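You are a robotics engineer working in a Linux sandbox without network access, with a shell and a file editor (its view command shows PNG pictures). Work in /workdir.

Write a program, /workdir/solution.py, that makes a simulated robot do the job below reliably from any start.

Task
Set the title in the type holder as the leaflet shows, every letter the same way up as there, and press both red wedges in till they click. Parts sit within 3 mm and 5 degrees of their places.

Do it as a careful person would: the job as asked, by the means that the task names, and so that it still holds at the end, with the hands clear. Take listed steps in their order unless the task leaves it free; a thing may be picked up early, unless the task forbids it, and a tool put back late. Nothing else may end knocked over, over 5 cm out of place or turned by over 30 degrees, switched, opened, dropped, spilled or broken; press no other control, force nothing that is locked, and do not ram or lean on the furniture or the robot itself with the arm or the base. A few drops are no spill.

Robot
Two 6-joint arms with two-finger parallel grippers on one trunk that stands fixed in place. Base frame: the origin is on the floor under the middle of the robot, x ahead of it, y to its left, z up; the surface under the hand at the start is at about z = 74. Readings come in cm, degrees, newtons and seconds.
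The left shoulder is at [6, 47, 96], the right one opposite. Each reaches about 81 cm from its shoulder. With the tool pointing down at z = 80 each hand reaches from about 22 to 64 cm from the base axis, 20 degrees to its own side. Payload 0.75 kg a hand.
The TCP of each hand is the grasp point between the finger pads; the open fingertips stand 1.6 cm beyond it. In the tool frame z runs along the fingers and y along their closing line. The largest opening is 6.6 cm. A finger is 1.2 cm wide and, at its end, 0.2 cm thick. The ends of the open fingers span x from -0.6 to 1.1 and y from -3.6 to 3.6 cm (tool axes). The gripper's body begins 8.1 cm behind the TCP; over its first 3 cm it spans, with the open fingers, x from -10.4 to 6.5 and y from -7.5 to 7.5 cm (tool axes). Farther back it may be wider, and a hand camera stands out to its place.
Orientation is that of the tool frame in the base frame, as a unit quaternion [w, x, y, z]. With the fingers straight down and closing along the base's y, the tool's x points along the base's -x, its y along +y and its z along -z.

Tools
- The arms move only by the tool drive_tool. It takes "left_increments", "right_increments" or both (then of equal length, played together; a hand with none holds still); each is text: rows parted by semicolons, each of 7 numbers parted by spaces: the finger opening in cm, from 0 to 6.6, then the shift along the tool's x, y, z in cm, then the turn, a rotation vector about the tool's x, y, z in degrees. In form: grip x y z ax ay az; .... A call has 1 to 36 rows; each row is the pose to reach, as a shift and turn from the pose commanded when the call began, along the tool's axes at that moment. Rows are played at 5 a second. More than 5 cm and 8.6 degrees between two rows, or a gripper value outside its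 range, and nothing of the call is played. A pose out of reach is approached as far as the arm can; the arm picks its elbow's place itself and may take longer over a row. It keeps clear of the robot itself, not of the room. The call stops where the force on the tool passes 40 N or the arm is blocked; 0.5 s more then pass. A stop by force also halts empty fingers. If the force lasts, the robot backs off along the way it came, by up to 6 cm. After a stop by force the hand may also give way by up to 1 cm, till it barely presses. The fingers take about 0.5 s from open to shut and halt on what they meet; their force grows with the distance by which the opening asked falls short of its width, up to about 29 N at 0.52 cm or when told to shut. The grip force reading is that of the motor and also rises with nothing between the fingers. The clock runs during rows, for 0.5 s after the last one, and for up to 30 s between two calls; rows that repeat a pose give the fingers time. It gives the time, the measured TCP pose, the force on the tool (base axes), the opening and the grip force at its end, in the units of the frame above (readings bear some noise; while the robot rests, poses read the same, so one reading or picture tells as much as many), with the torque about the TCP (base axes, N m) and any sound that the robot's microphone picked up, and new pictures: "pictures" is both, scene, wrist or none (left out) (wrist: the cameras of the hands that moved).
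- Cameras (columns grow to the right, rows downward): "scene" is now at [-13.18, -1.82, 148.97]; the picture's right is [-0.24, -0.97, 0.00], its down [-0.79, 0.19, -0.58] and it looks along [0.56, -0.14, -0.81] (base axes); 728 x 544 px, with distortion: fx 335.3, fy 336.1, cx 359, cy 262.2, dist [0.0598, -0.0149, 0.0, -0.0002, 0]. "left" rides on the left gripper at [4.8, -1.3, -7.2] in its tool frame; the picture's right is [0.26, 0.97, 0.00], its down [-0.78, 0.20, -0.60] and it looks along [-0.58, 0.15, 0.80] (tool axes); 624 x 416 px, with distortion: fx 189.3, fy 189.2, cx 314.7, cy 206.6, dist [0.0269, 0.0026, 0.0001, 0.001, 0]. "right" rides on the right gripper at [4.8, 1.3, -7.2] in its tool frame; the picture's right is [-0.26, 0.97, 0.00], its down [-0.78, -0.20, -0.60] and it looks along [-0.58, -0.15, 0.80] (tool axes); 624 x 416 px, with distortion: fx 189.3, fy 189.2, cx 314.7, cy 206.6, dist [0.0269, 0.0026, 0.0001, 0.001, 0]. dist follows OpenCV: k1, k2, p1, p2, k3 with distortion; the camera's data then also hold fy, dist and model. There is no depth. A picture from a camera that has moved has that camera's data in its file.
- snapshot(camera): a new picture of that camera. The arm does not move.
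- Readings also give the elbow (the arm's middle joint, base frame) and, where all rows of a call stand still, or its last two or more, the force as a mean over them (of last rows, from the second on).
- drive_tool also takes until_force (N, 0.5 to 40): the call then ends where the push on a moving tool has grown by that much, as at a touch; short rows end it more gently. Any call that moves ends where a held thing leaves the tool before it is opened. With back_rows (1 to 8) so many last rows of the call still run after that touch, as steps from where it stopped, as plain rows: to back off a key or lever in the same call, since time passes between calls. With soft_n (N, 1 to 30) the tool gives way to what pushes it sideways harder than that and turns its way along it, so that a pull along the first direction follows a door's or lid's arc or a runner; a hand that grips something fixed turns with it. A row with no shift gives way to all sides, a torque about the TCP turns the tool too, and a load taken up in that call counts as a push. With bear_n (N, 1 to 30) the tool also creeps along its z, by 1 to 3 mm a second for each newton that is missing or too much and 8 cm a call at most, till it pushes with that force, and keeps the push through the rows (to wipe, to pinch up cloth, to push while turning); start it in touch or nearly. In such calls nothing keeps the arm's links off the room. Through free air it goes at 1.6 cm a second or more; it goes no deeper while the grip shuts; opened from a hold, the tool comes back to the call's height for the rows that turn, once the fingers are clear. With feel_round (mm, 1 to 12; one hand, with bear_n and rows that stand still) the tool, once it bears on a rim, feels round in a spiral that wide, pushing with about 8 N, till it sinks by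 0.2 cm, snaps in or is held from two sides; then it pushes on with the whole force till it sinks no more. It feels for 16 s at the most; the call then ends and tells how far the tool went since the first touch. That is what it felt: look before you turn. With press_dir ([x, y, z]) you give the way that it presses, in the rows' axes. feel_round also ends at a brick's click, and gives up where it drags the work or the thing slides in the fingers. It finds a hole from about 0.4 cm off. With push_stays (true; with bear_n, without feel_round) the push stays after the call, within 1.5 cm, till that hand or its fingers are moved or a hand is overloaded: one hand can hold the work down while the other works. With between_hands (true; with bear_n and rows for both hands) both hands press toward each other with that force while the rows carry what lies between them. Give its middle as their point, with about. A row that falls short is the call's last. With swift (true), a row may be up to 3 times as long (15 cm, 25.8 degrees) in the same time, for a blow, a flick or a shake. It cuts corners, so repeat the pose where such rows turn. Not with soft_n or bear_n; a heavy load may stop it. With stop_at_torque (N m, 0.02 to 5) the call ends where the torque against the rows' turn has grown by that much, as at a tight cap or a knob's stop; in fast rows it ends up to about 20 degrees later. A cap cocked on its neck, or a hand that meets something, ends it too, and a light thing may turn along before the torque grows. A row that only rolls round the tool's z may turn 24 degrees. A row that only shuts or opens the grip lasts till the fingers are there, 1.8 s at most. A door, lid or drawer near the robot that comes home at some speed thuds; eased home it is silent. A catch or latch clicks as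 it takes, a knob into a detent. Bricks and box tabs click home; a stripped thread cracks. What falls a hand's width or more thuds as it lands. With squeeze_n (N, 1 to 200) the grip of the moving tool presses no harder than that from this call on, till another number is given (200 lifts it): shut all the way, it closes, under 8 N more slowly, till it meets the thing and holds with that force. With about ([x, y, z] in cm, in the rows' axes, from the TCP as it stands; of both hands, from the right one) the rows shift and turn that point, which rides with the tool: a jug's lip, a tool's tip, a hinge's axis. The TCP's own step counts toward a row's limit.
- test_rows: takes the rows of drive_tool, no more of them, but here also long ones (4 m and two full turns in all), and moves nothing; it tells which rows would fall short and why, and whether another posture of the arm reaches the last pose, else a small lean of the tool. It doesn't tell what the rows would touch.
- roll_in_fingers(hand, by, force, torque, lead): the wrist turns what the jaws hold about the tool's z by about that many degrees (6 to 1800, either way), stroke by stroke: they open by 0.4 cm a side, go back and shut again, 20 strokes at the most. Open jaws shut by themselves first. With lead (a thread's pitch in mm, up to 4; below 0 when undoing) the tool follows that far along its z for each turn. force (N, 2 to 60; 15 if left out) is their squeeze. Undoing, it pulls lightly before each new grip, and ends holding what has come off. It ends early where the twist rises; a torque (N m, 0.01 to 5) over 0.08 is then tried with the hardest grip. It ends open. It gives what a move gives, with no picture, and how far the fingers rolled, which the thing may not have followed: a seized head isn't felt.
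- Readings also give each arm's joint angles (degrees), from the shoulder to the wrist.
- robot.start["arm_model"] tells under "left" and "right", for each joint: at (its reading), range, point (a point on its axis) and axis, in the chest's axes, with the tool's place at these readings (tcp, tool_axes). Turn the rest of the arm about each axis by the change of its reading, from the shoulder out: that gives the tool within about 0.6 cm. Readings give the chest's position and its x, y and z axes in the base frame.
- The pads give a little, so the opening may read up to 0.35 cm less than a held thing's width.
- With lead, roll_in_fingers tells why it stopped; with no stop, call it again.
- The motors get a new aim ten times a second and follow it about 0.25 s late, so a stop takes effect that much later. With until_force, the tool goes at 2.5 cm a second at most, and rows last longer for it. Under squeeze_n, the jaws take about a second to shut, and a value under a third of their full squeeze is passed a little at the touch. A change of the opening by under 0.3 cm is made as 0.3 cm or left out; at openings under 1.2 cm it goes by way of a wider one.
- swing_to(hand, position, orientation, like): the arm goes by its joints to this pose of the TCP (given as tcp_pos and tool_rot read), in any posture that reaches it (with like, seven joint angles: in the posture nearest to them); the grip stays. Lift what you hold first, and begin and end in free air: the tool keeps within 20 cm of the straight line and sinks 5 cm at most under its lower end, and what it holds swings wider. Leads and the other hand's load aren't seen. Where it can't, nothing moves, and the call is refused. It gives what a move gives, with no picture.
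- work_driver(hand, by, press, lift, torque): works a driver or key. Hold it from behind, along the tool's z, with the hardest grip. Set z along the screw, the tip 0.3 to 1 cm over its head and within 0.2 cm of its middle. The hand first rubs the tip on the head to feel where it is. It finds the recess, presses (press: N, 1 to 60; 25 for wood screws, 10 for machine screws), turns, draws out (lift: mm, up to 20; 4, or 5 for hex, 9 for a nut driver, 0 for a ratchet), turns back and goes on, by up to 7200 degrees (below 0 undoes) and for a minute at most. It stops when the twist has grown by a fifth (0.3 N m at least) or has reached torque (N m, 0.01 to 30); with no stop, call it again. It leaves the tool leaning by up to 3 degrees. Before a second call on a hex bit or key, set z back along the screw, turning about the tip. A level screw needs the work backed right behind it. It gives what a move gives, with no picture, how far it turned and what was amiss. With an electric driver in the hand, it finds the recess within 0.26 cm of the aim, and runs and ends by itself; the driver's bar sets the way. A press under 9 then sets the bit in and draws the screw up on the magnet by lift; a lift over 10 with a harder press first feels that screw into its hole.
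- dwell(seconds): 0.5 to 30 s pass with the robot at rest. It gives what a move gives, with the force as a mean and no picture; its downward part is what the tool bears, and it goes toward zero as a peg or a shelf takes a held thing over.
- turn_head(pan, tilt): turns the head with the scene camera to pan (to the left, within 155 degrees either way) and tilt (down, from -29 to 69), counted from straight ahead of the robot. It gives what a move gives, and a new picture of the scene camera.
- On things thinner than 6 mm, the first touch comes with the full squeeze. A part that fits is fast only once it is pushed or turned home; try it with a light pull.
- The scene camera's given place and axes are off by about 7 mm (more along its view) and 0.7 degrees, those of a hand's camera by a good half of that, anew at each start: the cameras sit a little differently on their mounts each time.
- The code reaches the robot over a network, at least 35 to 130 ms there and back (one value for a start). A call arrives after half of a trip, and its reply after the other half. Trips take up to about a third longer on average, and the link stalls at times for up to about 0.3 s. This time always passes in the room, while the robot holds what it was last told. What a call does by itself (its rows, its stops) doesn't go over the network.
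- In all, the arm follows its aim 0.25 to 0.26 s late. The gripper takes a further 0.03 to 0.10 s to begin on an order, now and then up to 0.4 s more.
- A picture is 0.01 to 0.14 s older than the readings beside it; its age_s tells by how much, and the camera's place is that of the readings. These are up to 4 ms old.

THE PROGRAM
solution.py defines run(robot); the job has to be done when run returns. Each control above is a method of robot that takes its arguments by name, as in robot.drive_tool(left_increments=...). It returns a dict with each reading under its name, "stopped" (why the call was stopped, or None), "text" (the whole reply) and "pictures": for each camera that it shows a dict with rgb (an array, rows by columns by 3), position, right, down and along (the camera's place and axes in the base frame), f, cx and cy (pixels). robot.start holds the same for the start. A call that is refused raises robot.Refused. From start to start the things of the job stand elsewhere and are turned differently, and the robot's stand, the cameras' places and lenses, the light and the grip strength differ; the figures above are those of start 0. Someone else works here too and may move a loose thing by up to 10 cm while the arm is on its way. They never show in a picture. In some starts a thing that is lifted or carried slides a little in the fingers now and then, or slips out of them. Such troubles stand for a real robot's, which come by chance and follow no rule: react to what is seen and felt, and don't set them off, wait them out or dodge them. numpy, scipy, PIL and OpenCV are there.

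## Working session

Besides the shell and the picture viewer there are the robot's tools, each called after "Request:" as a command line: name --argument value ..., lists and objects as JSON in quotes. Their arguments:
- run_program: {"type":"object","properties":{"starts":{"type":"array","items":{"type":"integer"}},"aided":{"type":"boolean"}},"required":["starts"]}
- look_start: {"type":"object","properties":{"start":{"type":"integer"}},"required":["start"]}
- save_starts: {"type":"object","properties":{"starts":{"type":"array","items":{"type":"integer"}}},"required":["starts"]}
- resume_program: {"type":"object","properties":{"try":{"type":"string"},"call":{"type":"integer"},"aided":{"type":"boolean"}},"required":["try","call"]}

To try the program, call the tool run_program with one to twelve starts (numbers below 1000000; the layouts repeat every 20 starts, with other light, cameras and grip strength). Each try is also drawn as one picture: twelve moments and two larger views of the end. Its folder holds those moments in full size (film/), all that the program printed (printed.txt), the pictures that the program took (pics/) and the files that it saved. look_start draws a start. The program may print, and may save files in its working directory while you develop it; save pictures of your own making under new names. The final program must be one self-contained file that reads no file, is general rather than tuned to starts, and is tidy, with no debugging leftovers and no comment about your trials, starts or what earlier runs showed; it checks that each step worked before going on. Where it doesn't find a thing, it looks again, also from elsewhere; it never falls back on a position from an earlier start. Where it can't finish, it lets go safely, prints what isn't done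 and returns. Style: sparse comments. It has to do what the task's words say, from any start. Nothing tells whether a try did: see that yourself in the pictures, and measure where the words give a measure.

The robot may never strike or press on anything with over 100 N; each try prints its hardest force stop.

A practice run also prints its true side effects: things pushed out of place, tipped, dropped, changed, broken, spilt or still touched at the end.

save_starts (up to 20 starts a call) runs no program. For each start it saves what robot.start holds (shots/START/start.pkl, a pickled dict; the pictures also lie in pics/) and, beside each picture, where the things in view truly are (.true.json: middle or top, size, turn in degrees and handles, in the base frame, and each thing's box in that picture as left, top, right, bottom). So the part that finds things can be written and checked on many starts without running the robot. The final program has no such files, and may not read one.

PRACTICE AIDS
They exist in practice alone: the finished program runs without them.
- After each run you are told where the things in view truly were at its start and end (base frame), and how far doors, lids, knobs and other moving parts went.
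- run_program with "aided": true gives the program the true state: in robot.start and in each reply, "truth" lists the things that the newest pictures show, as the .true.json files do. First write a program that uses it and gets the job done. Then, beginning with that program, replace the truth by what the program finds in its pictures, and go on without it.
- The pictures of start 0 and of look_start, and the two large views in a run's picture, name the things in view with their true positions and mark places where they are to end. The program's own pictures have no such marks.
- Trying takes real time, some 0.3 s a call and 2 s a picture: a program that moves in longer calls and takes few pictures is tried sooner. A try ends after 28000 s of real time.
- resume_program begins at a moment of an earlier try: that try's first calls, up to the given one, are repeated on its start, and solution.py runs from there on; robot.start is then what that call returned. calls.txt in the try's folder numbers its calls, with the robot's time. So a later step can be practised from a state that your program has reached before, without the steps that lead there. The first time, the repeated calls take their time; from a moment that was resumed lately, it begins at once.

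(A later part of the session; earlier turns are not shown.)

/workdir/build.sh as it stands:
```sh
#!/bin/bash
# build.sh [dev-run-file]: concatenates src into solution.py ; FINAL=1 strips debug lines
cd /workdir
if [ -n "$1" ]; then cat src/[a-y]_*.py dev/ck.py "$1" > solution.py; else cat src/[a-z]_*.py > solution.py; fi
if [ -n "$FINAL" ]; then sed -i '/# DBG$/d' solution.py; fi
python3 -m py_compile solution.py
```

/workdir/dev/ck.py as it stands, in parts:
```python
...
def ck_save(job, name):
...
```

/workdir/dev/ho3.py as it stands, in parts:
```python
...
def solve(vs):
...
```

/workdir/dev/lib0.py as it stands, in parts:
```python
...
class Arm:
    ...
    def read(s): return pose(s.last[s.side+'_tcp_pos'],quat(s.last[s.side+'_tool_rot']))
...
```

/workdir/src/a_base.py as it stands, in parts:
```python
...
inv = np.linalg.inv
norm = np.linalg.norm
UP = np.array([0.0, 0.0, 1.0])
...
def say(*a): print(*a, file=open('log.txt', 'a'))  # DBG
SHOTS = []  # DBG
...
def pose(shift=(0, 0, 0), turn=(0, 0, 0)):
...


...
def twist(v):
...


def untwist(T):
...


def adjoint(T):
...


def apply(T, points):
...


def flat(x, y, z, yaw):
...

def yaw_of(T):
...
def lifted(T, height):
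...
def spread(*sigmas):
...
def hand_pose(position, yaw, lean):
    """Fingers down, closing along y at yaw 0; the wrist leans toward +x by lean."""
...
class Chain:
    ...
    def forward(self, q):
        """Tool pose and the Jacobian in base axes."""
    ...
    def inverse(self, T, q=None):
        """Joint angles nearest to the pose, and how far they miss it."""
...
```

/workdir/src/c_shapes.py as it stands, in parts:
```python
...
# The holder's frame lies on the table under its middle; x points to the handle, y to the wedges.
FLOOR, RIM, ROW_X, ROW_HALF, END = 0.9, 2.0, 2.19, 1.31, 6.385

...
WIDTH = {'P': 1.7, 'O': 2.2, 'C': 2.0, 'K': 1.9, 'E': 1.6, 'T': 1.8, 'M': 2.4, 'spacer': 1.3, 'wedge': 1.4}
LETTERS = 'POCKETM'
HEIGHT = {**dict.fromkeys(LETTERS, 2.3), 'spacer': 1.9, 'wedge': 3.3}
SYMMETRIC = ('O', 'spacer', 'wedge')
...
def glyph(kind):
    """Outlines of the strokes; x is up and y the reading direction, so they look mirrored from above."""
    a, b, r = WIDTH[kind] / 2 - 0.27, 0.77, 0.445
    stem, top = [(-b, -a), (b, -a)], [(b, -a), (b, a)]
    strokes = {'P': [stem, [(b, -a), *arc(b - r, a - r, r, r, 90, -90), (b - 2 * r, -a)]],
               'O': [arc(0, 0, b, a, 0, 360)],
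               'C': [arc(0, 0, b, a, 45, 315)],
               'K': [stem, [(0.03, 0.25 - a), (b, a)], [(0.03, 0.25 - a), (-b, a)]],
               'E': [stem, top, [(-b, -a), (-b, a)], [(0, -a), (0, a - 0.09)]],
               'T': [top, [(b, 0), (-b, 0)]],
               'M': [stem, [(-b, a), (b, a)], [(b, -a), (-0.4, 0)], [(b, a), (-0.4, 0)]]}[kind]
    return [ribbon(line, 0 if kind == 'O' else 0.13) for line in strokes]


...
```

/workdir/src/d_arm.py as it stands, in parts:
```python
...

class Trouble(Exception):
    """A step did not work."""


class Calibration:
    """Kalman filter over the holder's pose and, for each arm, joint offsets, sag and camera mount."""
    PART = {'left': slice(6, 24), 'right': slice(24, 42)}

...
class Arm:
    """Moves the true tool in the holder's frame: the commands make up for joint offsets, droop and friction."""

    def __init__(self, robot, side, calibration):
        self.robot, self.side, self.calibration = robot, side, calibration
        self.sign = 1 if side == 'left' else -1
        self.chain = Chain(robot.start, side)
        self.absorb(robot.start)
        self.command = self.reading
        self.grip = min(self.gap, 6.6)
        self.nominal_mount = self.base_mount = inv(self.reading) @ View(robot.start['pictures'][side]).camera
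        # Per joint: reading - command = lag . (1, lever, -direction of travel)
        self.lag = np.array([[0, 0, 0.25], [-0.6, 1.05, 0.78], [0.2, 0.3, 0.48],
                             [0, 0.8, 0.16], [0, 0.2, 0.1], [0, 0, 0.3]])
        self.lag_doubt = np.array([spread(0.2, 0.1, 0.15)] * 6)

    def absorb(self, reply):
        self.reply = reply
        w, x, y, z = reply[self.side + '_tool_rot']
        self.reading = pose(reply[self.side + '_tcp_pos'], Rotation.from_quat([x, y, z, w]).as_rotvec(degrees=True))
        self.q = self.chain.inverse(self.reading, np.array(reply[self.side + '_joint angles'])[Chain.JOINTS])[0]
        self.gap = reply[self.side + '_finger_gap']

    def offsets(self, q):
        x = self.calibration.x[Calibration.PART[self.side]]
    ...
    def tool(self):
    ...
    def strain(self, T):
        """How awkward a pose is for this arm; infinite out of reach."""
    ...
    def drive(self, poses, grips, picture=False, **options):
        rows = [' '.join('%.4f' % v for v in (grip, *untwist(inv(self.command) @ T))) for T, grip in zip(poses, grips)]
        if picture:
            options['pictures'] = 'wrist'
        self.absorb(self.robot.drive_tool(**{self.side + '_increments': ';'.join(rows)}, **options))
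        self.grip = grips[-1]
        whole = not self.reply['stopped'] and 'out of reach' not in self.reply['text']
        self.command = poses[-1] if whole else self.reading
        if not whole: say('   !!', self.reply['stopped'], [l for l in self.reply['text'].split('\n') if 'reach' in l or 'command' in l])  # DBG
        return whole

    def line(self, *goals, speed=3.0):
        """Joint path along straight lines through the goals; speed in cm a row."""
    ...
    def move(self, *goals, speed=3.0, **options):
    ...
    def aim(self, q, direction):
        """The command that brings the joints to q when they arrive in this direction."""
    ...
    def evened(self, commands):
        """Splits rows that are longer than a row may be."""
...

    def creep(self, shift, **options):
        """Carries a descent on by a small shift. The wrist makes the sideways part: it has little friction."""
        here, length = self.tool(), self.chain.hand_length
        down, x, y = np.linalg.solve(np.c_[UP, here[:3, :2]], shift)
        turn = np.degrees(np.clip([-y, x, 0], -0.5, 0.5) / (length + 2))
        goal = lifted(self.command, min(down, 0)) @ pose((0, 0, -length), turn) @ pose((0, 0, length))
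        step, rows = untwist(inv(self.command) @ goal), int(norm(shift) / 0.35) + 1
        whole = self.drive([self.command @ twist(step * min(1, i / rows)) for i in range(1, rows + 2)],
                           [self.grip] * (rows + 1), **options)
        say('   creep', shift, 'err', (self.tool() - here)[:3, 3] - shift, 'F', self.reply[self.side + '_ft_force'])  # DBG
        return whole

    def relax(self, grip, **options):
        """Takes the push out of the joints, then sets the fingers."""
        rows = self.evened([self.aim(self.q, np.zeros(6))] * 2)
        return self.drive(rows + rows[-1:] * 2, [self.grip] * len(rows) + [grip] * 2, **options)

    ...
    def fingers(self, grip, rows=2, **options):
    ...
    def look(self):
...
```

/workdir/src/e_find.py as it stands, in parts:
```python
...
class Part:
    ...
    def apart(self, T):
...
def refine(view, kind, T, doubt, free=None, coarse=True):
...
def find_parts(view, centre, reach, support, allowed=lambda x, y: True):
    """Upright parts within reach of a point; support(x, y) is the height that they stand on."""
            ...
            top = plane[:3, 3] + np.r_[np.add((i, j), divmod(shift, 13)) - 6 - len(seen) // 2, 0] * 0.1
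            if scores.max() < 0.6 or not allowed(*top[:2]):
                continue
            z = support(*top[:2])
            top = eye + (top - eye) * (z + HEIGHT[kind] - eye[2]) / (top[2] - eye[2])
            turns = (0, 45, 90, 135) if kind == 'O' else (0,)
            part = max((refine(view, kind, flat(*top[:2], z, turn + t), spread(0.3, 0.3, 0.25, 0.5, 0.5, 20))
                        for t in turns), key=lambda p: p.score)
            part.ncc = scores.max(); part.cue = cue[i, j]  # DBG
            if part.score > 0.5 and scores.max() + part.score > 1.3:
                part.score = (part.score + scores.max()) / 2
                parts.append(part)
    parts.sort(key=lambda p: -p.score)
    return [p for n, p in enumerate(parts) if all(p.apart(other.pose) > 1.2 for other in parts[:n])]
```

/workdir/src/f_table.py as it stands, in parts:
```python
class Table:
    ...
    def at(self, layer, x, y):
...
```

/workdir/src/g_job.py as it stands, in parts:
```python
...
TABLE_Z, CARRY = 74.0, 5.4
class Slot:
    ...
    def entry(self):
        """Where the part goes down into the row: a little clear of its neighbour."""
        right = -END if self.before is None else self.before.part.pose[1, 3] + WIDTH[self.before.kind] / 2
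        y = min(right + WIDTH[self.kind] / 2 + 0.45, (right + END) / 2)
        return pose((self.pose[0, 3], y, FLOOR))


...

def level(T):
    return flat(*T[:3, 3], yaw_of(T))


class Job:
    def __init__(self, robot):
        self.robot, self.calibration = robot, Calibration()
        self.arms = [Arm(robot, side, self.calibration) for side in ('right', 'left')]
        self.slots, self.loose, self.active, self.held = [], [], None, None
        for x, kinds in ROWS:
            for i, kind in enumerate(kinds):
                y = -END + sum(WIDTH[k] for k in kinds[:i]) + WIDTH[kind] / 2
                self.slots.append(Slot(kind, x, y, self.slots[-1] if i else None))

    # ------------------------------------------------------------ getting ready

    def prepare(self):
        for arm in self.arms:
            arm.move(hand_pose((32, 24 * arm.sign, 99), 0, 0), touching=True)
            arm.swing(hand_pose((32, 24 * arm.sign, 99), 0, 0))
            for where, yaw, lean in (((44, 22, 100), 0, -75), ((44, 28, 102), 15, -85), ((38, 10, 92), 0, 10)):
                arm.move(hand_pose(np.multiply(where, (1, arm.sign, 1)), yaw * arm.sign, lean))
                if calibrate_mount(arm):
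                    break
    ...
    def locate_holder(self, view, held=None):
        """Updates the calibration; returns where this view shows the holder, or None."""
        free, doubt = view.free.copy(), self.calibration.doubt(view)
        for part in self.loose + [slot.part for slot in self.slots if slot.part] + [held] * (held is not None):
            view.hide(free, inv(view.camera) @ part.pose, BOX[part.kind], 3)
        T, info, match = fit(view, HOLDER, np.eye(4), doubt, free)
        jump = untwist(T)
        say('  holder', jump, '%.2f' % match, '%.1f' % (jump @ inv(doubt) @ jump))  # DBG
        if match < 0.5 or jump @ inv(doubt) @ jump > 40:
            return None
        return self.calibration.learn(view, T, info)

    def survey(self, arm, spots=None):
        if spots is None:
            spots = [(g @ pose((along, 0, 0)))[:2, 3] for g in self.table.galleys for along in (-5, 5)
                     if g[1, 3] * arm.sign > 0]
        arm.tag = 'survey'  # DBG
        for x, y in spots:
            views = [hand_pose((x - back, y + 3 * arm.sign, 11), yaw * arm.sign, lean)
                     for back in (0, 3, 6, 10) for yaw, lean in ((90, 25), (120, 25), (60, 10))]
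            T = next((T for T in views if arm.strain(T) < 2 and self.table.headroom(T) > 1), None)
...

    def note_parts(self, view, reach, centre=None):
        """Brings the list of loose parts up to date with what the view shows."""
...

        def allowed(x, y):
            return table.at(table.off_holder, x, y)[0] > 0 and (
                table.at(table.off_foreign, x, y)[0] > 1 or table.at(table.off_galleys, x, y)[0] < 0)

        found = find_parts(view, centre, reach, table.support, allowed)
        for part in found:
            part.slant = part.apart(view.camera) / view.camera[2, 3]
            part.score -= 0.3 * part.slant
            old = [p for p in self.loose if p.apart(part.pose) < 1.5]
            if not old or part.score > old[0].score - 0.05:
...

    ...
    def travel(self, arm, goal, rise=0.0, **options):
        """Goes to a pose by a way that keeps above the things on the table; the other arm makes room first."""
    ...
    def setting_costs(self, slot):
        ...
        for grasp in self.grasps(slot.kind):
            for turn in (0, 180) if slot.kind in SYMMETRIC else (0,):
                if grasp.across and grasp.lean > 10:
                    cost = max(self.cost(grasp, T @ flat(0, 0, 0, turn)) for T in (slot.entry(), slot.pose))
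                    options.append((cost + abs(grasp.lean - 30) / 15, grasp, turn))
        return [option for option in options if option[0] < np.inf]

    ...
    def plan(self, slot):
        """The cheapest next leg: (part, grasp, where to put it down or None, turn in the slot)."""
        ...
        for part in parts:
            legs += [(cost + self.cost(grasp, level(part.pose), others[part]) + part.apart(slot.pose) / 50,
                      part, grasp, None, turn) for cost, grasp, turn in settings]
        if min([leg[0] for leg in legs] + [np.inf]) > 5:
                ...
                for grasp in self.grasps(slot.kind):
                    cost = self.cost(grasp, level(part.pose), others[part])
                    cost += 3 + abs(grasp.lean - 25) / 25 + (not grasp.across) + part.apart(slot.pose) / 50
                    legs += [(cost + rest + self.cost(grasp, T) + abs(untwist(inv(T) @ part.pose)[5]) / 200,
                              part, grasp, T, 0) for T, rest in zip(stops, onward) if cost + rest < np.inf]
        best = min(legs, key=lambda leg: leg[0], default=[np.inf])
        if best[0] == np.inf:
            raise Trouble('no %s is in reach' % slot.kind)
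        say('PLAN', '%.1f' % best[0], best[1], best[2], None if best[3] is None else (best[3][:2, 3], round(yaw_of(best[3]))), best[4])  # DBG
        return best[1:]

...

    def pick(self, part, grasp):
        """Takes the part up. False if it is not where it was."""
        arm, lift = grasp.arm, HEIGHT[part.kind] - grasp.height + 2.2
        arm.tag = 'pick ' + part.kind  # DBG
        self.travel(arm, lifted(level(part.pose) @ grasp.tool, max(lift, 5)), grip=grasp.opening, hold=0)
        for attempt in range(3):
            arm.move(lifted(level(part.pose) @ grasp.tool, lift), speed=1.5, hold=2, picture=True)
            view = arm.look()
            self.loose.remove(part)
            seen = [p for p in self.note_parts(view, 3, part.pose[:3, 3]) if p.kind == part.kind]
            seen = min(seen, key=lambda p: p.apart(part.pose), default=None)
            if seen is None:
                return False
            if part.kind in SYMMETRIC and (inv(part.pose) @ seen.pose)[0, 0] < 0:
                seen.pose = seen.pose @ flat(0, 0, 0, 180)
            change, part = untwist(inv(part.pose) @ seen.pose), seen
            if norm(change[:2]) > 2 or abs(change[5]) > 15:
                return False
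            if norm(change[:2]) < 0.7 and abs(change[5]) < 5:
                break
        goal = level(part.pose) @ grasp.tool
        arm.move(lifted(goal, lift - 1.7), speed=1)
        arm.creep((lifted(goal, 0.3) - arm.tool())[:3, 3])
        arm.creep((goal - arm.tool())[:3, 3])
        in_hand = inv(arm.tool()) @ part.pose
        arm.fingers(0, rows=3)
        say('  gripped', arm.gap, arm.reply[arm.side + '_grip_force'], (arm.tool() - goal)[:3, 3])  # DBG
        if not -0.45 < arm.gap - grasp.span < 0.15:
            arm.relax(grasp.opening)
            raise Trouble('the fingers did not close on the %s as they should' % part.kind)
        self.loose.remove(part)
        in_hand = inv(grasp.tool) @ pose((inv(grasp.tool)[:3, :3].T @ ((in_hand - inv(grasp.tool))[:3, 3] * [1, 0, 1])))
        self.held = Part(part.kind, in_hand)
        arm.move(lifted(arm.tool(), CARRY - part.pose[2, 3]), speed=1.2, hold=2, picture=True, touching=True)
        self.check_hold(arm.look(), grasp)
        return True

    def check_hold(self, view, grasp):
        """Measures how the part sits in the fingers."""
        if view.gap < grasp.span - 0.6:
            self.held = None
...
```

View /workdir/v/a.png

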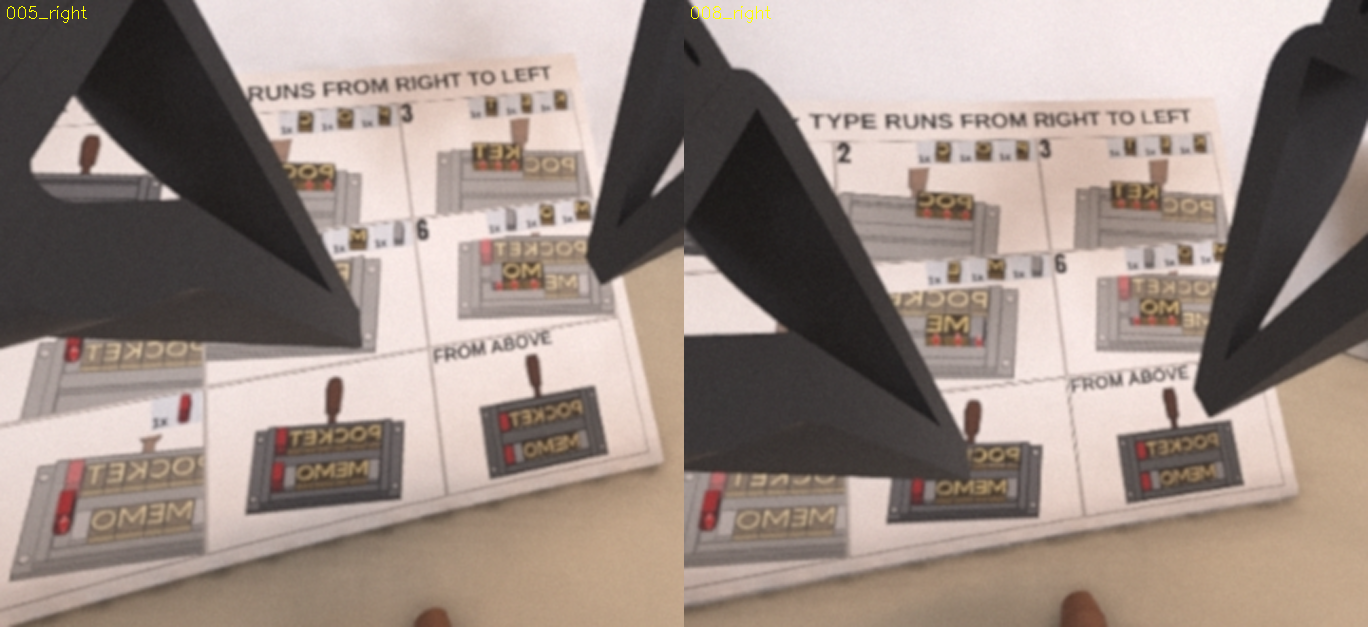

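```bash
cd /workdir; python3 - <<'E'
p='src/c_shapes.py'; s=open(p).read()
s=s.replace("'K': [stem, [(0.03, 0.25 - a), (b, a)], [(0.03, 0.25 - a), (-b, a)]],","'K': [stem, [(-0.15, -a), (b, a)], [(0.03, 0.3 - a), (-b, a)]],")
s=s.replace("FLOOR, RIM, ROW_X, ROW_HALF, END = 0.9, 2.0,","FLOOR, RIM, ROW_X, ROW_HALF, END = 0.92, 2.0,")
open(p,'w').write(s)

p='src/d_arm.py'; s=open(p).read()
s=s.replace('''class Trouble(Exception):
    """A step did not work."""
''','''class Trouble(Exception):
    """A step did not work."""


class Dropped(Trouble):
    """The part has left the fingers."""
''')
s=s.replace('''    """Moves the true tool in the holder's frame: the commands make up for joint offsets, droop and friction."""
''','''    """Moves the true tool in the holder's frame: the commands make up for joint offsets, droop and friction."""
    STIFFNESS = np.array([2, 4.3, 4, 0.96, 1.1, 0.25])  # N m a degree
''')
s=s.replace('''        self.grip = min(self.gap, 6.6)
''','''        self.grip, self.load, self.clicks = min(self.gap, 6.6), None, 0
''')
s=s.replace('''        self.gap = reply[self.side + '_finger_gap']
''','''        self.gap = reply[self.side + '_finger_gap']
        self.force = np.array(reply[self.side + '_ft_force'], float)
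''')
s=s.replace('''        if not whole: say('   !!', self.reply['stopped'], [l for l in self.reply['text'].split('\\n') if 'reach' in l or 'command' in l])  # DBG
        return whole
''','''        heard = [line for line in self.reply['text'].splitlines() if line.startswith('heard')]
        self.clicks += any('snap' in line or 'click' in line for line in heard)
        if not whole or heard: say('   !!', self.reply['time_s'], heard, self.reply['stopped'], [l for l in self.reply['text'].split('\\n') if 'reach' in l])  # DBG
        if self.load is not None and self.gap < self.load - 0.8:
            raise Dropped('a part slipped out of the fingers')
        return whole
''')
old=s[s.index("    def creep(self"):s.index("    def relax(self")]
new='''    def nudged(self, command, shift):
        """The command with the wrist, which has little friction, turned for the level part of a shift.

        Also returns the height that is still to be made up by the arm.
        """
        length = self.chain.hand_length
        rest, x, y = np.linalg.solve(np.c_[UP, self.tool()[:3, :2]], shift)
        turn = np.degrees(np.clip([-y, x, 0], -0.6, 0.6) / (length + 2))
        return command @ pose((0, 0, -length), turn) @ pose((0, 0, length)), rest

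    def glide(self, *commands, rows=2, **options):
        poses = [self.command]
        for command in commands:
            last, step = poses[-1], untwist(inv(poses[-1]) @ command)
            poses += [last @ twist(step * (i + 1) / rows) for i in range(rows)]
        return self.drive(poses[1:] + poses[-1:], [self.grip] * len(poses), **options)

    def creep(self, shift, **options):
        """Carries a descent on by a small shift; returns how far it fell short in height."""
        here = self.tool()
        command, rest = self.nudged(self.command, shift)
        self.glide(lifted(command, min(rest, 0)), rows=int(norm(shift) / 0.35) + 1, **options)
        say('   creep', shift, 'err', (self.tool() - here)[:3, 3] - shift, 'F', self.force)  # DBG
        return (self.tool() - here)[2, 3] - shift[2]

    def wiggle(self, shift):
        self.glide(self.nudged(self.command, shift)[0], self.nudged(self.command, -shift)[0], self.command, rows=3)

    def bear_down(self, newtons, shift):
        """Adds to a straight downward push, while the wrist makes a small level shift."""
        torques = np.degrees(self.chain.forward(self.q)[1][2]) / 100 * -newtons
        q = self.chain.inverse(self.command, self.q)[0] + torques / self.STIFFNESS
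        return self.glide(self.nudged(self.chain.forward(q)[0], shift)[0])

'''
s=s.replace(old,new)
s=s.replace('''        rows = self.evened([self.aim(self.q, np.zeros(6))] * 2)
''','''        rows, self.load = self.evened([self.aim(self.q, np.zeros(6))] * 2), None
''')
open(p,'w').write(s)

p='src/e_find.py'; s=open(p).read()
s=s.replace('''            part.ncc = scores.max(); part.cue = cue[i, j]  # DBG
            if part.score > 0.5 and scores.max() + part.score > 1.3:
                part.score = (part.score + scores.max()) / 2
                parts.append(part)
''','''            part.ncc = scores.max(); part.cue = cue[i, j]; part.zvis = part.pose[2, 3]  # DBG
            if part.score > 0.5 and scores.max() + part.score > 1.3:
                top = apply(part.pose, HEIGHT[kind] * UP)
                top += (top - eye) * 0.5 * (z - part.pose[2, 3]) / (top - eye)[2]
                yaw = yaw_of(part.pose)
                yaw = (yaw + 45) % 180 - 45 if kind in SYMMETRIC else yaw
                parts.append(Part(kind, flat(*top - HEIGHT[kind] * UP, yaw), (part.score + scores.max()) / 2))
''')
open(p,'w').write(s)

p='src/g_job.py'; s=open(p).read()
s=s.replace('''        y = min(right + WIDTH[self.kind] / 2 + 0.45, (right + END) / 2)
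        return pose((self.pose[0, 3], y, FLOOR))
''','''        y = min(right + WIDTH[self.kind] / 2 + 0.45, END - WIDTH[self.kind] / 2 + 0.05)
        return pose((self.pose[0, 3], y, FLOOR))
''')
s=s.replace('''            spots = [(g @ pose((along, 0, 0)))[:2, 3] for g in self.table.galleys for along in (-5, 5)
''','''            spots = [(g @ pose((along, 0, 0)))[:2, 3] for g in self.table.galleys for along in (-6, 0, 7)
''')
s=s.replace("hand_pose((x - back, y + 3 * arm.sign, 11)","hand_pose((x - back, y + 4 * arm.sign, 11)")
s=s.replace('''            return table.at(table.off_holder, x, y)[0] > 0 and (
                table.at(table.off_foreign, x, y)[0] > 1 or table.at(table.off_galleys, x, y)[0] < 0)

        found = find_parts(view, centre, reach, table.support, allowed)
        for part in found:
            part.slant = part.apart(view.camera) / view.camera[2, 3]
            part.score -= 0.3 * part.slant
''','''            return all(p.apart(pose((x, y, 0))) > 1.1 for p in self.placed() + list(ignore)) and (
                table.at(table.off_foreign, x, y)[0] > 1 or table.at(table.off_galleys, x, y)[0] < 0)

        found = find_parts(view, centre, reach, table.support, allowed)
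        for part in found:
            part.score -= 0.3 * part.apart(view.camera) / view.camera[2, 3]
''').replace("def note_parts(self, view, reach, centre=None):","def note_parts(self, view, reach, centre=None, ignore=()):")
s=s.replace("for part in self.loose + [slot.part for slot in self.slots if slot.part] + [held] * (held is not None):","for part in self.loose + self.placed() + [held] * (held is not None):")
s=s.replace('''    # ------------------------------------------------------------ getting ready
''','''    def placed(self):
        return [slot.part for slot in self.slots if slot.part]

    # ------------------------------------------------------------ getting ready
''')
s=s.replace('''            for turn in (0, 180) if slot.kind in SYMMETRIC else (0,):
                if grasp.across and grasp.lean > 10:
                    cost = max(self.cost(grasp, T @ flat(0, 0, 0, turn)) for T in (slot.entry(), slot.pose))
                    options''','''            for turn in (0,) if slot.kind in LETTERS else (0, 180):
                if grasp.across and grasp.lean > 10:
                    cost = max(self.cost(grasp, T @ flat(0, 0, 0, turn)) for T in (slot.entry(), slot.pose))
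                    if slot.kind == 'wedge':
                        cost += grasp.arm.strain(lifted(slot.pose @ flat(0, 0, 0, turn) @ grasp.tool, -3))
                    options''')
s=s.replace('''            legs += [(cost + self.cost(grasp, level(part.pose), others[part]) + part.apart(slot.pose) / 50,
                      part, grasp, None, turn) for cost, grasp, turn in settings]''','''            legs += [(cost + self.cost(grasp, part.pose, others[part]) + effort(part.pose, slot.pose @ flat(0, 0, 0, turn)),
                      part, grasp, None, turn) for cost, grasp, turn in settings]''')
s=s.replace('''                    cost = self.cost(grasp, level(part.pose), others[part])
                    cost += 3 + abs(grasp.lean - 25) / 25 + (not grasp.across) + part.apart(slot.pose) / 50
                    legs += [(cost + rest + self.cost(grasp, T) + abs(untwist(inv(T) @ part.pose)[5]) / 200,
                              part, grasp, T, 0)''','''                    cost = self.cost(grasp, part.pose, others[part]) + 3 + abs(grasp.lean - 25) / 25 + (not grasp.across)
                    legs += [(cost + rest + self.cost(grasp, T) + effort(part.pose, T),
                              part, grasp, T, 0)''')
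s=s.replace('''def level(T):
    return flat(*T[:3, 3], yaw_of(T))
''','''def level(T):
    return flat(*T[:3, 3], yaw_of(T))


def effort(A, B):
    step = untwist(inv(A) @ B)
    return norm(step[:3]) / 50 + norm(step[3:]) / 200
''')
s=s.replace('''        best = min(legs, key=lambda leg: leg[0], default=[np.inf])
        if best[0] == np.inf:
            raise Trouble('no %s is in reach' % slot.kind)
''','''        best = min(legs, key=lambda leg: leg[0], default=[np.inf])
        if best[0] == np.inf:
            return None
''')
s=s[:s.index("    def pick(self, part, grasp):")]+'''    def pick(self, part, grasp):
        """Takes the part up. False if it is not where it was."""
        arm, lift = grasp.arm, HEIGHT[part.kind] - grasp.height + 2.2
        arm.tag = 'pick ' + part.kind  # DBG
        self.travel(arm, lifted(part.pose @ grasp.tool, max(lift, 5)), grip=grasp.opening, hold=0)
        for _ in range(3):
            arm.move(lifted(part.pose @ grasp.tool, lift), speed=1.5, hold=2, picture=True)
            self.loose.remove(part)
            seen = [p for p in self.note_parts(arm.look(), 5, part.pose[:3, 3]) if p.kind == part.kind]
            seen = min(seen, key=lambda p: p.apart(part.pose), default=None)
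            if seen is None or seen not in self.loose:
                return False
            if part.kind in SYMMETRIC and (inv(part.pose) @ seen.pose)[0, 0] < 0:
                seen.pose = seen.pose @ flat(0, 0, 0, 180)
            change, part = untwist(inv(part.pose) @ seen.pose), seen
            if norm(change[:2]) > 2 or abs(change[5]) > 15:
                return False
            if norm(change[:2]) < 0.7 and abs(change[5]) < 5:
                break
        goal = part.pose @ grasp.tool
        arm.move(lifted(goal, lift - 1.5), speed=1)
        arm.creep((lifted(goal, 0.45) - arm.tool())[:3, 3])
        arm.creep((goal - arm.tool())[:3, 3] * [0.7, 0.7, 1])
        in_hand = inv(arm.tool()) @ part.pose
        arm.fingers(0, rows=3)
        say('  gripped', arm.gap, arm.reply[arm.side + '_grip_force'], (arm.tool() - goal)[:3, 3])  # DBG
        if not -0.45 < arm.gap - grasp.span < 0.15:
            arm.relax(grasp.opening)
            return False
        self.loose.remove(part)
        self.held, arm.load = Part(part.kind, inv(grasp.tool)), grasp.span
        self.held.pose[[0, 2], 3] = in_hand[[0, 2], 3]
        arm.move(lifted(arm.tool(), CARRY - part.pose[2, 3]), speed=1.2, hold=2, picture=True, touching=True)
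        self.check_hold(arm.look(), grasp)
        return True

    def check_hold(self, view, grasp):
        """Measures how the part sits in the fingers."""
        pivot = adjoint(flat(0, 0, grasp.height, 0 if grasp.across else 90))
        doubt = pivot @ spread(0.06, 0.3, 0.15, 1.5, 0.7, 1) @ pivot.T
        part = refine(view, grasp.kind, view.tool @ self.held.pose, doubt)
        say('  held', untwist(inv(self.held.pose) @ inv(view.tool) @ part.pose), 'vs nominal', untwist(grasp.tool @ inv(view.tool) @ part.pose), '%.2f' % part.score)  # DBG
        if part.score > 0.5:
            self.held.pose = inv(view.tool) @ part.pose
        return part

    def hand_for(self, T, grasp):
        """The tool's pose that brings the held part to T."""
        nominal = T @ grasp.tool
        return pose((T - nominal @ self.held.pose)[:3, 3]) @ nominal

    def short_of(self, T, arm):
        return (T - arm.tool() @ self.held.pose)[:3, 3]

    def touch_down(self, T, arm):
        """Lowers the held part till it stands; returns its height over T."""
        for _ in range(6):
            over = -self.short_of(T, arm)[2]
            if arm.creep(-np.clip(over, 0.35, 0.8) * UP) > 0.2:
                break
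        say('  down at', -self.short_of(T, arm))  # DBG
        return -self.short_of(T, arm)[2]

    def let_go(self, grasp, opening):
        arm = grasp.arm
        part = Part(grasp.kind, level(arm.tool() @ self.held.pose))
        arm.relax(opening)
        self.held = None
        arm.move(lifted(arm.tool(), HEIGHT[grasp.kind] - grasp.height + 2.2), speed=1, hold=2, picture=True)
        return part, arm.look()

    def put_down(self, grasp, T):
        arm = grasp.arm
        arm.tag = 'put ' + grasp.kind  # DBG
        self.travel(arm, self.hand_for(lifted(T, CARRY), grasp), hold=0)
        arm.move(self.hand_for(lifted(T, 1.2), grasp), speed=1.5, hold=2, picture=True)
        self.check_hold(arm.look(), grasp)
        self.touch_down(T, arm)
        part, view = self.let_go(grasp, grasp.opening)
        self.note_parts(view, 3, part.pose[:3, 3])

    def enter_row(self, grasp, entry):
        """Lowers the held part between the walls of its row. False if it stays on top of them."""
        arm, rim = grasp.arm, RIM - FLOOR
        arm.move(self.hand_for(lifted(entry, 2.8), grasp), speed=1.2, hold=2, picture=True)
        view = arm.look()
        holder = self.locate_holder(view, self.check_hold(view, grasp))
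        if holder is not None:
            entry = pose(apply(holder, entry[:3, 3]) - entry[:3, 3]) @ entry
        arm.move(self.hand_for(lifted(entry, rim + 0.9), grasp), speed=0.7)
        arm.creep(self.short_of(lifted(entry, rim + 0.35), arm))
        arm.creep(self.short_of(lifted(entry, 0.3), arm))
        for sway in (0.3, 0.55, None):
            say('  enter', -self.short_of(entry, arm))  # DBG
            if -self.short_of(entry, arm)[2] < 0.65:
                return True
            if sway:
                arm.wiggle(np.array([sway, 0, 0]))
        return False

    def press_home(self, entry, arm):
        """Pushes the held wedge down, keeping it upright, till it clicks."""
        clicks = arm.clicks
        self.touch_down(entry, arm)
        anchor = arm.tool()[:3, 3] - [0, 0.05, 0]
        for _ in range(14):
            astray = (anchor - arm.tool()[:3, 3]) * [1, 1, 0]
            if arm.clicks > clicks or norm(astray) > 0.5 or norm(arm.force) > 35:
                break
            arm.bear_down(2.5, 0.7 * astray)
            say('  press', -self.short_of(entry, arm), arm.force)  # DBG
        return arm.clicks > clicks

    def insert(self, grasp, slot, turn):
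        arm, spin = grasp.arm, flat(0, 0, 0, turn)
        arm.tag = 'insert ' + grasp.kind  # DBG
        entry = slot.entry() @ spin
        self.travel(arm, self.hand_for(lifted(entry, CARRY - FLOOR), grasp), hold=0)
        for aside in (0, 0, 0.15, -0.15):
            if self.enter_row(grasp, pose((aside, 0, 0)) @ entry):
                if slot.kind != 'wedge':
                    arm.move(pose((0, -0.9, 0)) @ arm.tool(), speed=0.5, touching=True)
                    arm.relax(0)
                    arm.load = grasp.span
                    self.touch_down(entry, arm)
                    break
                slot.locked = self.press_home(entry, arm)
                if slot.locked:
                    break
            arm.move(lifted(arm.tool(), 3.5), speed=1, touching=True)
        else:
            raise Trouble('the %s does not go into its place' % slot.kind)
        say('  in at', -self.short_of(slot.pose, arm))  # DBG
        part, view = self.let_go(grasp, grasp.span + 0.7)
        part.pose[2, 3] = FLOOR
        slot.part = part
        holder = self.locate_holder(view)
        seen = refine(view, slot.kind, part.pose, spread(0.2, 0.3, 0.4, 2, 2, 2))
        say('  SET', seen, untwist(inv(slot.pose @ spin) @ seen.pose))  # DBG
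        if seen.score > 0.5:
            part.pose[1, 3] = seen.pose[1, 3]

    def search(self, slot, near):
        """Looks for a part that is not on the list, first round where it was last."""
        spots = [(x, y) for x in (-16, -6, 4, 12) for y in range(-30, 31, 10)]
        spots = [near] + sorted(spots, key=lambda spot: norm(np.subtract(spot, near)))
        for spot in spots:
            arm = self.active if abs(spot[1]) < 6 else self.arms[int(spot[1] > 0)]
            self.survey(arm, [spot])
            if self.plan(slot):
                return
        raise Trouble('no %s can be found and reached' % slot.kind)

    def fill(self, slot):
        near = slot.pose[:2, 3]
        for _ in range(12):
            leg = self.plan(slot)
            if leg is None:
                self.search(slot, near)
                continue
            part, grasp, stop, turn = leg
            near = part.pose[:2, 3]
            try:
                if not self.pick(part, grasp):
                    say('TROUBLE not picked'); grasp.arm.tag = 'trouble'  # DBG
                    self.survey(grasp.arm, [near])
                elif stop is not None:
                    self.put_down(grasp, stop)
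                    near = stop[:2, 3]
                else:
                    return self.insert(grasp, slot, turn)
            except Dropped:
                near = (grasp.arm.tool() @ self.held.pose)[:2, 3]
                say('TROUBLE dropped at', (grasp.arm.tool() @ self.held.pose)[:3, 3], grasp.arm.tag)  # DBG
                self.held = grasp.arm.load = None
                self.survey(grasp.arm, [near])
        raise Trouble('the %s could not be set' % slot.kind)
'''
open(p,'w').write(s)
E
cat > dev/ex10.py <<'E'


def run(robot):
    job=Job(robot)
    try:
        job.prepare(); say('LOOSE',len(job.loose),job.loose); ck_save(job,'prep')
        for n,slot in enumerate(job.slots):
            job.fill(slot); ck_save(job,'s%d'%n)
        job.travel(job.active,job.rest(job.active)); say('DONE'); print('done')
    except Exception as e: say(traceback.format_exc()); print('crash',e)
    pickle.dump(SHOTS,open('shots.pkl','wb'))
E
./build.sh dev/ex10.py
```

```text
(no output)
```

Request:
run_program --starts '[1,2,4,5,6,7]' --aided true

```text
start 1: the program ran to its end; ended at 840 s after 418 calls; force stops 0; side effects: w type wedge1 is still touched; picture: runs/012_start1/film.png
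truly, at the start (base frame, cm): brass letter middle [44.7, -28.7, 76.0], turned -92.0 degrees; brass letter middle [36.2, 16.6, 76.0], turned -75.0 degrees; brass letter middle [55.6, -23.1, 76.0], turned -4.0 degrees; brass letter middle [42.7, 11.8, 76.0], turned -84.0 degrees; brass letter middle [32.2, 9.7, 76.0], turned -79.0 degrees; brass letter middle [50.2, -22.9, 76.0], turned -89.0 degrees; type spacer middle [37.4, 10.7, 75.7], turned -165.0 degrees; brass letter middle [44.9, -22.7, 76.0], turned -90.0 degrees; brass letter middle [41.5, 17.6, 76.0], turned -79.0 degrees; brass letter middle [55.4, -29.1, 76.0], turned -87.0 degrees; brass letter middle [50.0, -28.9, 76.0], turned 0.0 degrees; type spacer middle [31.0, 15.6, 75.7], turned -79.0 degrees; locking wedge middle [46.8, 18.7, 76.4], turned -83.0 degrees; locking wedge middle [60.7, -29.3, 76.4], turned -92.0 degrees; type galley middle [39.5, 14.2, 74.4], turned -79.0 degrees; type galley middle [52.8, -26.0, 74.4], turned -92.0 degrees
truly, at the end (base frame, cm): brass letter middle [52.7, -9.5, 76.1], turned -90.0 degrees; brass letter middle [48.3, -1.6, 76.1], turned -90.0 degrees; brass letter middle [52.7, -5.5, 76.1], turned -90.0 degrees; brass letter middle [52.7, -3.5, 76.1], turned -90.0 degrees; brass letter middle [52.7, -1.8, 76.1], turned -90.0 degrees; brass letter middle [52.7, -0.1, 76.1], turned -90.0 degrees; type spacer middle [48.3, 0.1, 75.8], turned -90.0 degrees; brass letter middle [48.3, -7.9, 76.1], turned -90.0 degrees; brass letter middle [48.3, -5.9, 76.1], turned -90.0 degrees; brass letter middle [48.3, -3.9, 76.1], turned -90.0 degrees; brass letter middle [52.7, -7.6, 76.1], turned -90.0 degrees; type spacer middle [48.3, -9.7, 75.8], turned -90.0 degrees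; locking wedge middle [52.7, 1.7, 76.6], turned -91.0 degrees; locking wedge middle [48.5, 1.4, 80.5], turned -91.0 degrees; type galley middle [39.5, 14.2, 74.4], turned -79.0 degrees; guide block middle [53.0, -40.2, 78.3], turned 0.0 degrees
crash the wedge does not go into its place

start 2: the program ran to its end; ended at 76 s after 28 calls; force stops 0; side effects: none; picture: runs/012_start2/film.png
truly, at the start (base frame, cm): brass letter middle [40.2, -20.7, 76.0], turned -120.0 degrees; brass letter middle [53.9, 22.8, 76.0], turned -118.0 degrees; brass letter middle [52.5, -20.9, 76.0], turned -32.0 degrees; brass letter middle [55.3, 14.9, 76.0], turned -127.0 degrees; brass letter middle [46.2, 20.5, 76.0], turned -122.0 degrees; brass letter middle [47.9, -18.2, 76.0], turned -117.0 degrees; type spacer middle [50.7, 17.7, 75.7], turned 152.0 degrees; brass letter middle [43.3, -15.5, 76.0], turned -118.0 degrees; brass letter middle [58.5, 20.0, 76.0], turned -122.0 degrees; brass letter middle [49.5, -26.1, 76.0], turned -115.0 degrees; brass letter middle [44.8, -23.4, 76.0], turned -28.0 degrees; type spacer middle [49.4, 25.6, 75.7], turned -122.0 degrees; locking wedge middle [63.0, 17.2, 76.4], turned -126.0 degrees; locking wedge middle [54.0, -28.8, 76.4], turned -120.0 degrees; front cover middle [41.1, 66.0, 78.4], turned -90.0 degrees; ruled block middle [44.7, 66.0, 78.4], turned -90.0 degrees
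truly, at the end (base frame, cm): brass letter middle [40.2, -20.7, 76.0], turned -120.0 degrees; brass letter middle [53.9, 22.8, 76.0], turned -118.0 degrees; brass letter middle [52.5, -20.9, 76.0], turned -32.0 degrees; brass letter middle [55.3, 14.9, 76.0], turned -127.0 degrees; brass letter middle [46.2, 20.5, 76.0], turned -122.0 degrees; brass letter middle [47.9, -18.2, 76.0], turned -117.0 degrees; brass letter middle [43.3, -15.5, 76.0], turned -118.0 degrees; brass letter middle [58.5, 20.0, 76.0], turned -122.0 degrees; brass letter middle [49.5, -26.1, 76.0], turned -115.0 degrees; brass letter middle [44.8, -23.4, 76.0], turned -28.0 degrees; type spacer middle [49.4, 25.6, 75.7], turned -122.0 degrees; locking wedge middle [63.0, 17.2, 76.4], turned -126.0 degrees; locking wedge middle [54.0, -28.8, 76.4], turned -120.0 degrees; guide block middle [53.0, -40.2, 78.3], turned 0.0 degrees; type galley middle [48.7, -22.2, 74.4], turned -120.0 degrees; slat rest middle [53.0, -44.0, 74.4], turned 0.0 degrees
crash the left arm was stopped on its way

start 4: the program ran to its end; ended at 514 s after 249 calls; force stops 0; side effects: w type is still touched; picture: runs/012_start4/film.png
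truly, at the start (base frame, cm): brass letter middle [32.8, -21.0, 76.0], turned -118.0 degrees; brass letter middle [50.6, 18.2, 76.0], turned -78.0 degrees; brass letter middle [45.0, -20.7, 76.0], turned -30.0 degrees; brass letter middle [56.7, 13.0, 76.0], turned -87.0 degrees; brass letter middle [46.1, 11.6, 76.0], turned -82.0 degrees; brass letter middle [40.2, -18.2, 76.0], turned -115.0 degrees; type spacer middle [51.4, 12.3, 75.7], turned -168.0 degrees; brass letter middle [35.6, -15.7, 76.0], turned -116.0 degrees; brass letter middle [55.9, 19.0, 76.0], turned -82.0 degrees; brass letter middle [42.2, -26.0, 76.0], turned -113.0 degrees; brass letter middle [37.4, -23.5, 76.0], turned -26.0 degrees; type spacer middle [45.3, 17.5, 75.7], turned -82.0 degrees; locking wedge middle [61.2, 19.7, 76.4], turned -86.0 degrees; locking wedge middle [46.9, -28.5, 76.4], turned -118.0 degrees; type galley middle [41.2, -22.1, 74.4], turned -118.0 degrees; type galley middle [53.7, 15.6, 74.4], turned -82.0 degrees
truly, at the end (base frame, cm): brass letter middle [52.7, -9.5, 76.1], turned -90.0 degrees; brass letter middle [50.6, 18.2, 76.0], turned -78.0 degrees; brass letter middle [52.7, -5.5, 76.1], turned -90.0 degrees; brass letter middle [52.7, -3.5, 76.1], turned -90.0 degrees; brass letter middle [34.3, -3.1, 75.2], turned -89.0 degrees; brass letter middle [52.3, 1.0, 80.0], turned -89.0 degrees; type spacer middle [51.4, 12.3, 75.7], turned -168.0 degrees; brass letter middle [35.6, -15.7, 76.0], turned -116.0 degrees; brass letter middle [52.7, -1.3, 76.2], turned 0.0 degrees; brass letter middle [42.2, -26.0, 76.0], turned -113.0 degrees; brass letter middle [52.7, -7.6, 76.1], turned -90.0 degrees; type spacer middle [45.3, 17.5, 75.7], turned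 -82.0 degrees; locking wedge middle [61.2, 19.7, 76.4], turned -86.0 degrees; locking wedge middle [46.9, -28.5, 76.4], turned -118.0 degrees; type galley middle [53.7, 15.6, 74.4], turned -82.0 degrees; leaflet middle [77.2, 3.1, 87.3], turned -91.0 degrees
crash the T does not go into its place

start 5: the program ran to its end; ended at 238 s after 89 calls; force stops 0; side effects: none; picture: runs/012_start5/film.png
truly, at the start (base frame, cm): brass letter middle [37.4, -21.5, 76.0], turned -112.0 degrees; brass letter middle [43.1, 17.7, 76.0], turned -81.0 degrees; brass letter middle [49.6, -20.0, 76.0], turned -24.0 degrees; brass letter middle [49.0, 12.2, 76.0], turned -90.0 degrees; brass letter middle [38.3, 11.3, 76.0], turned -85.0 degrees; brass letter middle [44.6, -18.0, 76.0], turned -109.0 degrees; type spacer middle [43.6, 11.8, 75.7], turned -171.0 degrees; brass letter middle [39.7, -15.9, 76.0], turned -110.0 degrees; brass letter middle [48.5, 18.2, 76.0], turned -85.0 degrees; brass letter middle [47.3, -25.6, 76.0], turned -107.0 degrees; brass letter middle [42.3, -23.5, 76.0], turned -20.0 degrees; type spacer middle [37.8, 17.3, 75.7], turned -85.0 degrees; locking wedge middle [53.7, 18.7, 76.4], turned -89.0 degrees; locking wedge middle [52.2, -27.6, 76.4], turned -112.0 degrees; type galley middle [45.9, -21.8, 74.4], turned -112.0 degrees; type galley middle [46.0, 15.0, 74.4], turned -85.0 degrees
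truly, at the end (base frame, cm): brass letter middle [49.6, -14.7, 74.8], turned 91.0 degrees; brass letter middle [43.1, 17.7, 76.0], turned -81.0 degrees; brass letter middle [49.6, -20.0, 76.0], turned -24.0 degrees; brass letter middle [49.0, 12.2, 76.0], turned -90.0 degrees; brass letter middle [38.3, 11.3, 76.0], turned -85.0 degrees; brass letter middle [44.6, -18.0, 76.0], turned -109.0 degrees; type spacer middle [43.6, 11.8, 75.7], turned -171.0 degrees; brass letter middle [39.7, -15.9, 76.0], turned -110.0 degrees; brass letter middle [48.5, 18.2, 76.0], turned -85.0 degrees; brass letter middle [47.3, -25.6, 76.0], turned -107.0 degrees; brass letter middle [42.3, -23.5, 76.0], turned -20.0 degrees; type spacer middle [37.8, 17.3, 75.7], turned -85.0 degrees; locking wedge middle [53.7, 18.7, 76.4], turned -89.0 degrees; locking wedge middle [52.2, -27.6, 76.4], turned -112.0 degrees; type galley middle [46.0, 15.0, 74.4], turned -85.0 degrees; type galley middle [45.9, -21.8, 74.4], turned -112.0 degrees
crash no P can be found and reached

start 6: the program ran to its end; ended at 818 s after 359 calls; force stops 0; side effects: none; picture: runs/012_start6/film.png
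truly, at the start (base frame, cm): brass letter middle [47.7, -27.2, 76.0], turned -74.0 degrees; brass letter middle [46.8, 15.8, 76.0], turned -93.0 degrees; brass letter middle [56.4, -18.5, 76.0], turned 14.0 degrees; brass letter middle [51.4, 9.2, 76.0], turned -102.0 degrees; brass letter middle [40.8, 10.5, 76.0], turned -97.0 degrees; brass letter middle [51.2, -20.0, 76.0], turned -71.0 degrees; type spacer middle [46.1, 9.8, 75.7], turned 177.0 degrees; brass letter middle [46.1, -21.4, 76.0], turned -72.0 degrees; brass letter middle [52.1, 15.1, 76.0], turned -97.0 degrees; brass letter middle [58.0, -24.3, 76.0], turned -69.0 degrees; brass letter middle [52.8, -25.8, 76.0], turned 18.0 degrees; type spacer middle [41.5, 16.4, 75.7], turned -97.0 degrees; locking wedge middle [57.4, 14.5, 76.4], turned -101.0 degrees; locking wedge middle [63.1, -22.9, 76.4], turned -74.0 degrees; type galley middle [49.1, 12.5, 74.4], turned -97.0 degrees; type galley middle [54.6, -22.1, 74.4], turned -74.0 degrees
truly, at the end (base frame, cm): brass letter middle [52.7, -9.5, 76.1], turned -90.0 degrees; brass letter middle [48.3, -2.9, 76.1], turned -90.0 degrees; brass letter middle [52.7, -5.5, 76.1], turned -90.0 degrees; brass letter middle [52.7, -3.5, 76.1], turned -90.0 degrees; brass letter middle [52.7, -1.8, 76.1], turned -90.0 degrees; brass letter middle [52.7, 0.0, 76.1], turned -91.0 degrees; type spacer middle [48.9, -11.1, 76.9], turned -90.0 degrees; brass letter middle [48.3, -9.2, 76.1], turned -90.0 degrees; brass letter middle [48.3, -7.2, 76.1], turned -90.0 degrees; brass letter middle [48.3, -5.2, 76.1], turned -90.0 degrees; brass letter middle [52.7, -7.6, 76.1], turned -90.0 degrees; type spacer middle [48.3, -1.1, 75.8], turned -91.0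 degrees; locking wedge middle [52.7, 1.7, 76.6], turned -91.0 degrees; locking wedge middle [63.1, -22.9, 76.4], turned -74.0 degrees; type galley middle [54.6, -22.1, 74.4], turned -74.0 degrees; guide block middle [53.0, -40.2, 78.3], turned 0.0 degrees
crash the wedge could not be set

start 7: the program ran to its end; ended at 70 s after 27 calls; force stops 0; side effects: none; picture: runs/012_start7/film.png
truly, at the start (base frame, cm): brass letter middle [36.2, -25.3, 76.0], turned -81.0 degrees; brass letter middle [43.5, 19.4, 76.0], turned -85.0 degrees; brass letter middle [45.8, -17.7, 76.0], turned 7.0 degrees; brass letter middle [49.0, 13.5, 76.0], turned -94.0 degrees; brass letter middle [38.3, 13.3, 76.0], turned -89.0 degrees; brass letter middle [40.5, -18.5, 76.0], turned -78.0 degrees; type spacer middle [43.6, 13.4, 75.7], turned -175.0 degrees; brass letter middle [35.2, -19.3, 76.0], turned -79.0 degrees; brass letter middle [48.9, 19.5, 76.0], turned -89.0 degrees; brass letter middle [46.8, -23.6, 76.0], turned -76.0 degrees; brass letter middle [41.4, -24.4, 76.0], turned 11.0 degrees; type spacer middle [38.2, 19.3, 75.7], turned -89.0 degrees; locking wedge middle [54.2, 19.6, 76.4], turned -93.0 degrees; locking wedge middle [52.0, -22.7, 76.4], turned -81.0 degrees; type galley middle [43.6, -21.0, 74.4], turned -81.0 degrees; type galley middle [46.2, 16.5, 74.4], turned -89.0 degrees
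truly, at the end (base frame, cm): brass letter middle [36.2, -25.3, 76.0], turned -81.0 degrees; brass letter middle [43.5, 19.4, 76.0], turned -85.0 degrees; brass letter middle [45.8, -17.7, 76.0], turned 7.0 degrees; brass letter middle [49.0, 13.5, 76.0], turned -94.0 degrees; brass letter middle [38.3, 13.3, 76.0], turned -89.0 degrees; brass letter middle [40.5, -18.5, 76.0], turned -78.0 degrees; type spacer middle [43.6, 13.4, 75.7], turned -175.0 degrees; brass letter middle [35.2, -19.3, 76.0], turned -79.0 degrees; brass letter middle [48.9, 19.5, 76.0], turned -89.0 degrees; brass letter middle [46.8, -23.6, 76.0], turned -76.0 degrees; brass letter middle [41.4, -24.4, 76.0], turned 11.0 degrees; type spacer middle [38.2, 19.3, 75.7], turned -89.0 degrees; locking wedge middle [54.2, 19.6, 76.4], turned -93.0 degrees; locking wedge middle [52.0, -22.7, 76.4], turned -81.0 degrees; type galley middle [46.2, 16.5, 74.4], turned -89.0 degrees; type galley middle [43.6, -21.0, 74.4], turned -81.0 degrees
crash the left arm was stopped on its way
```

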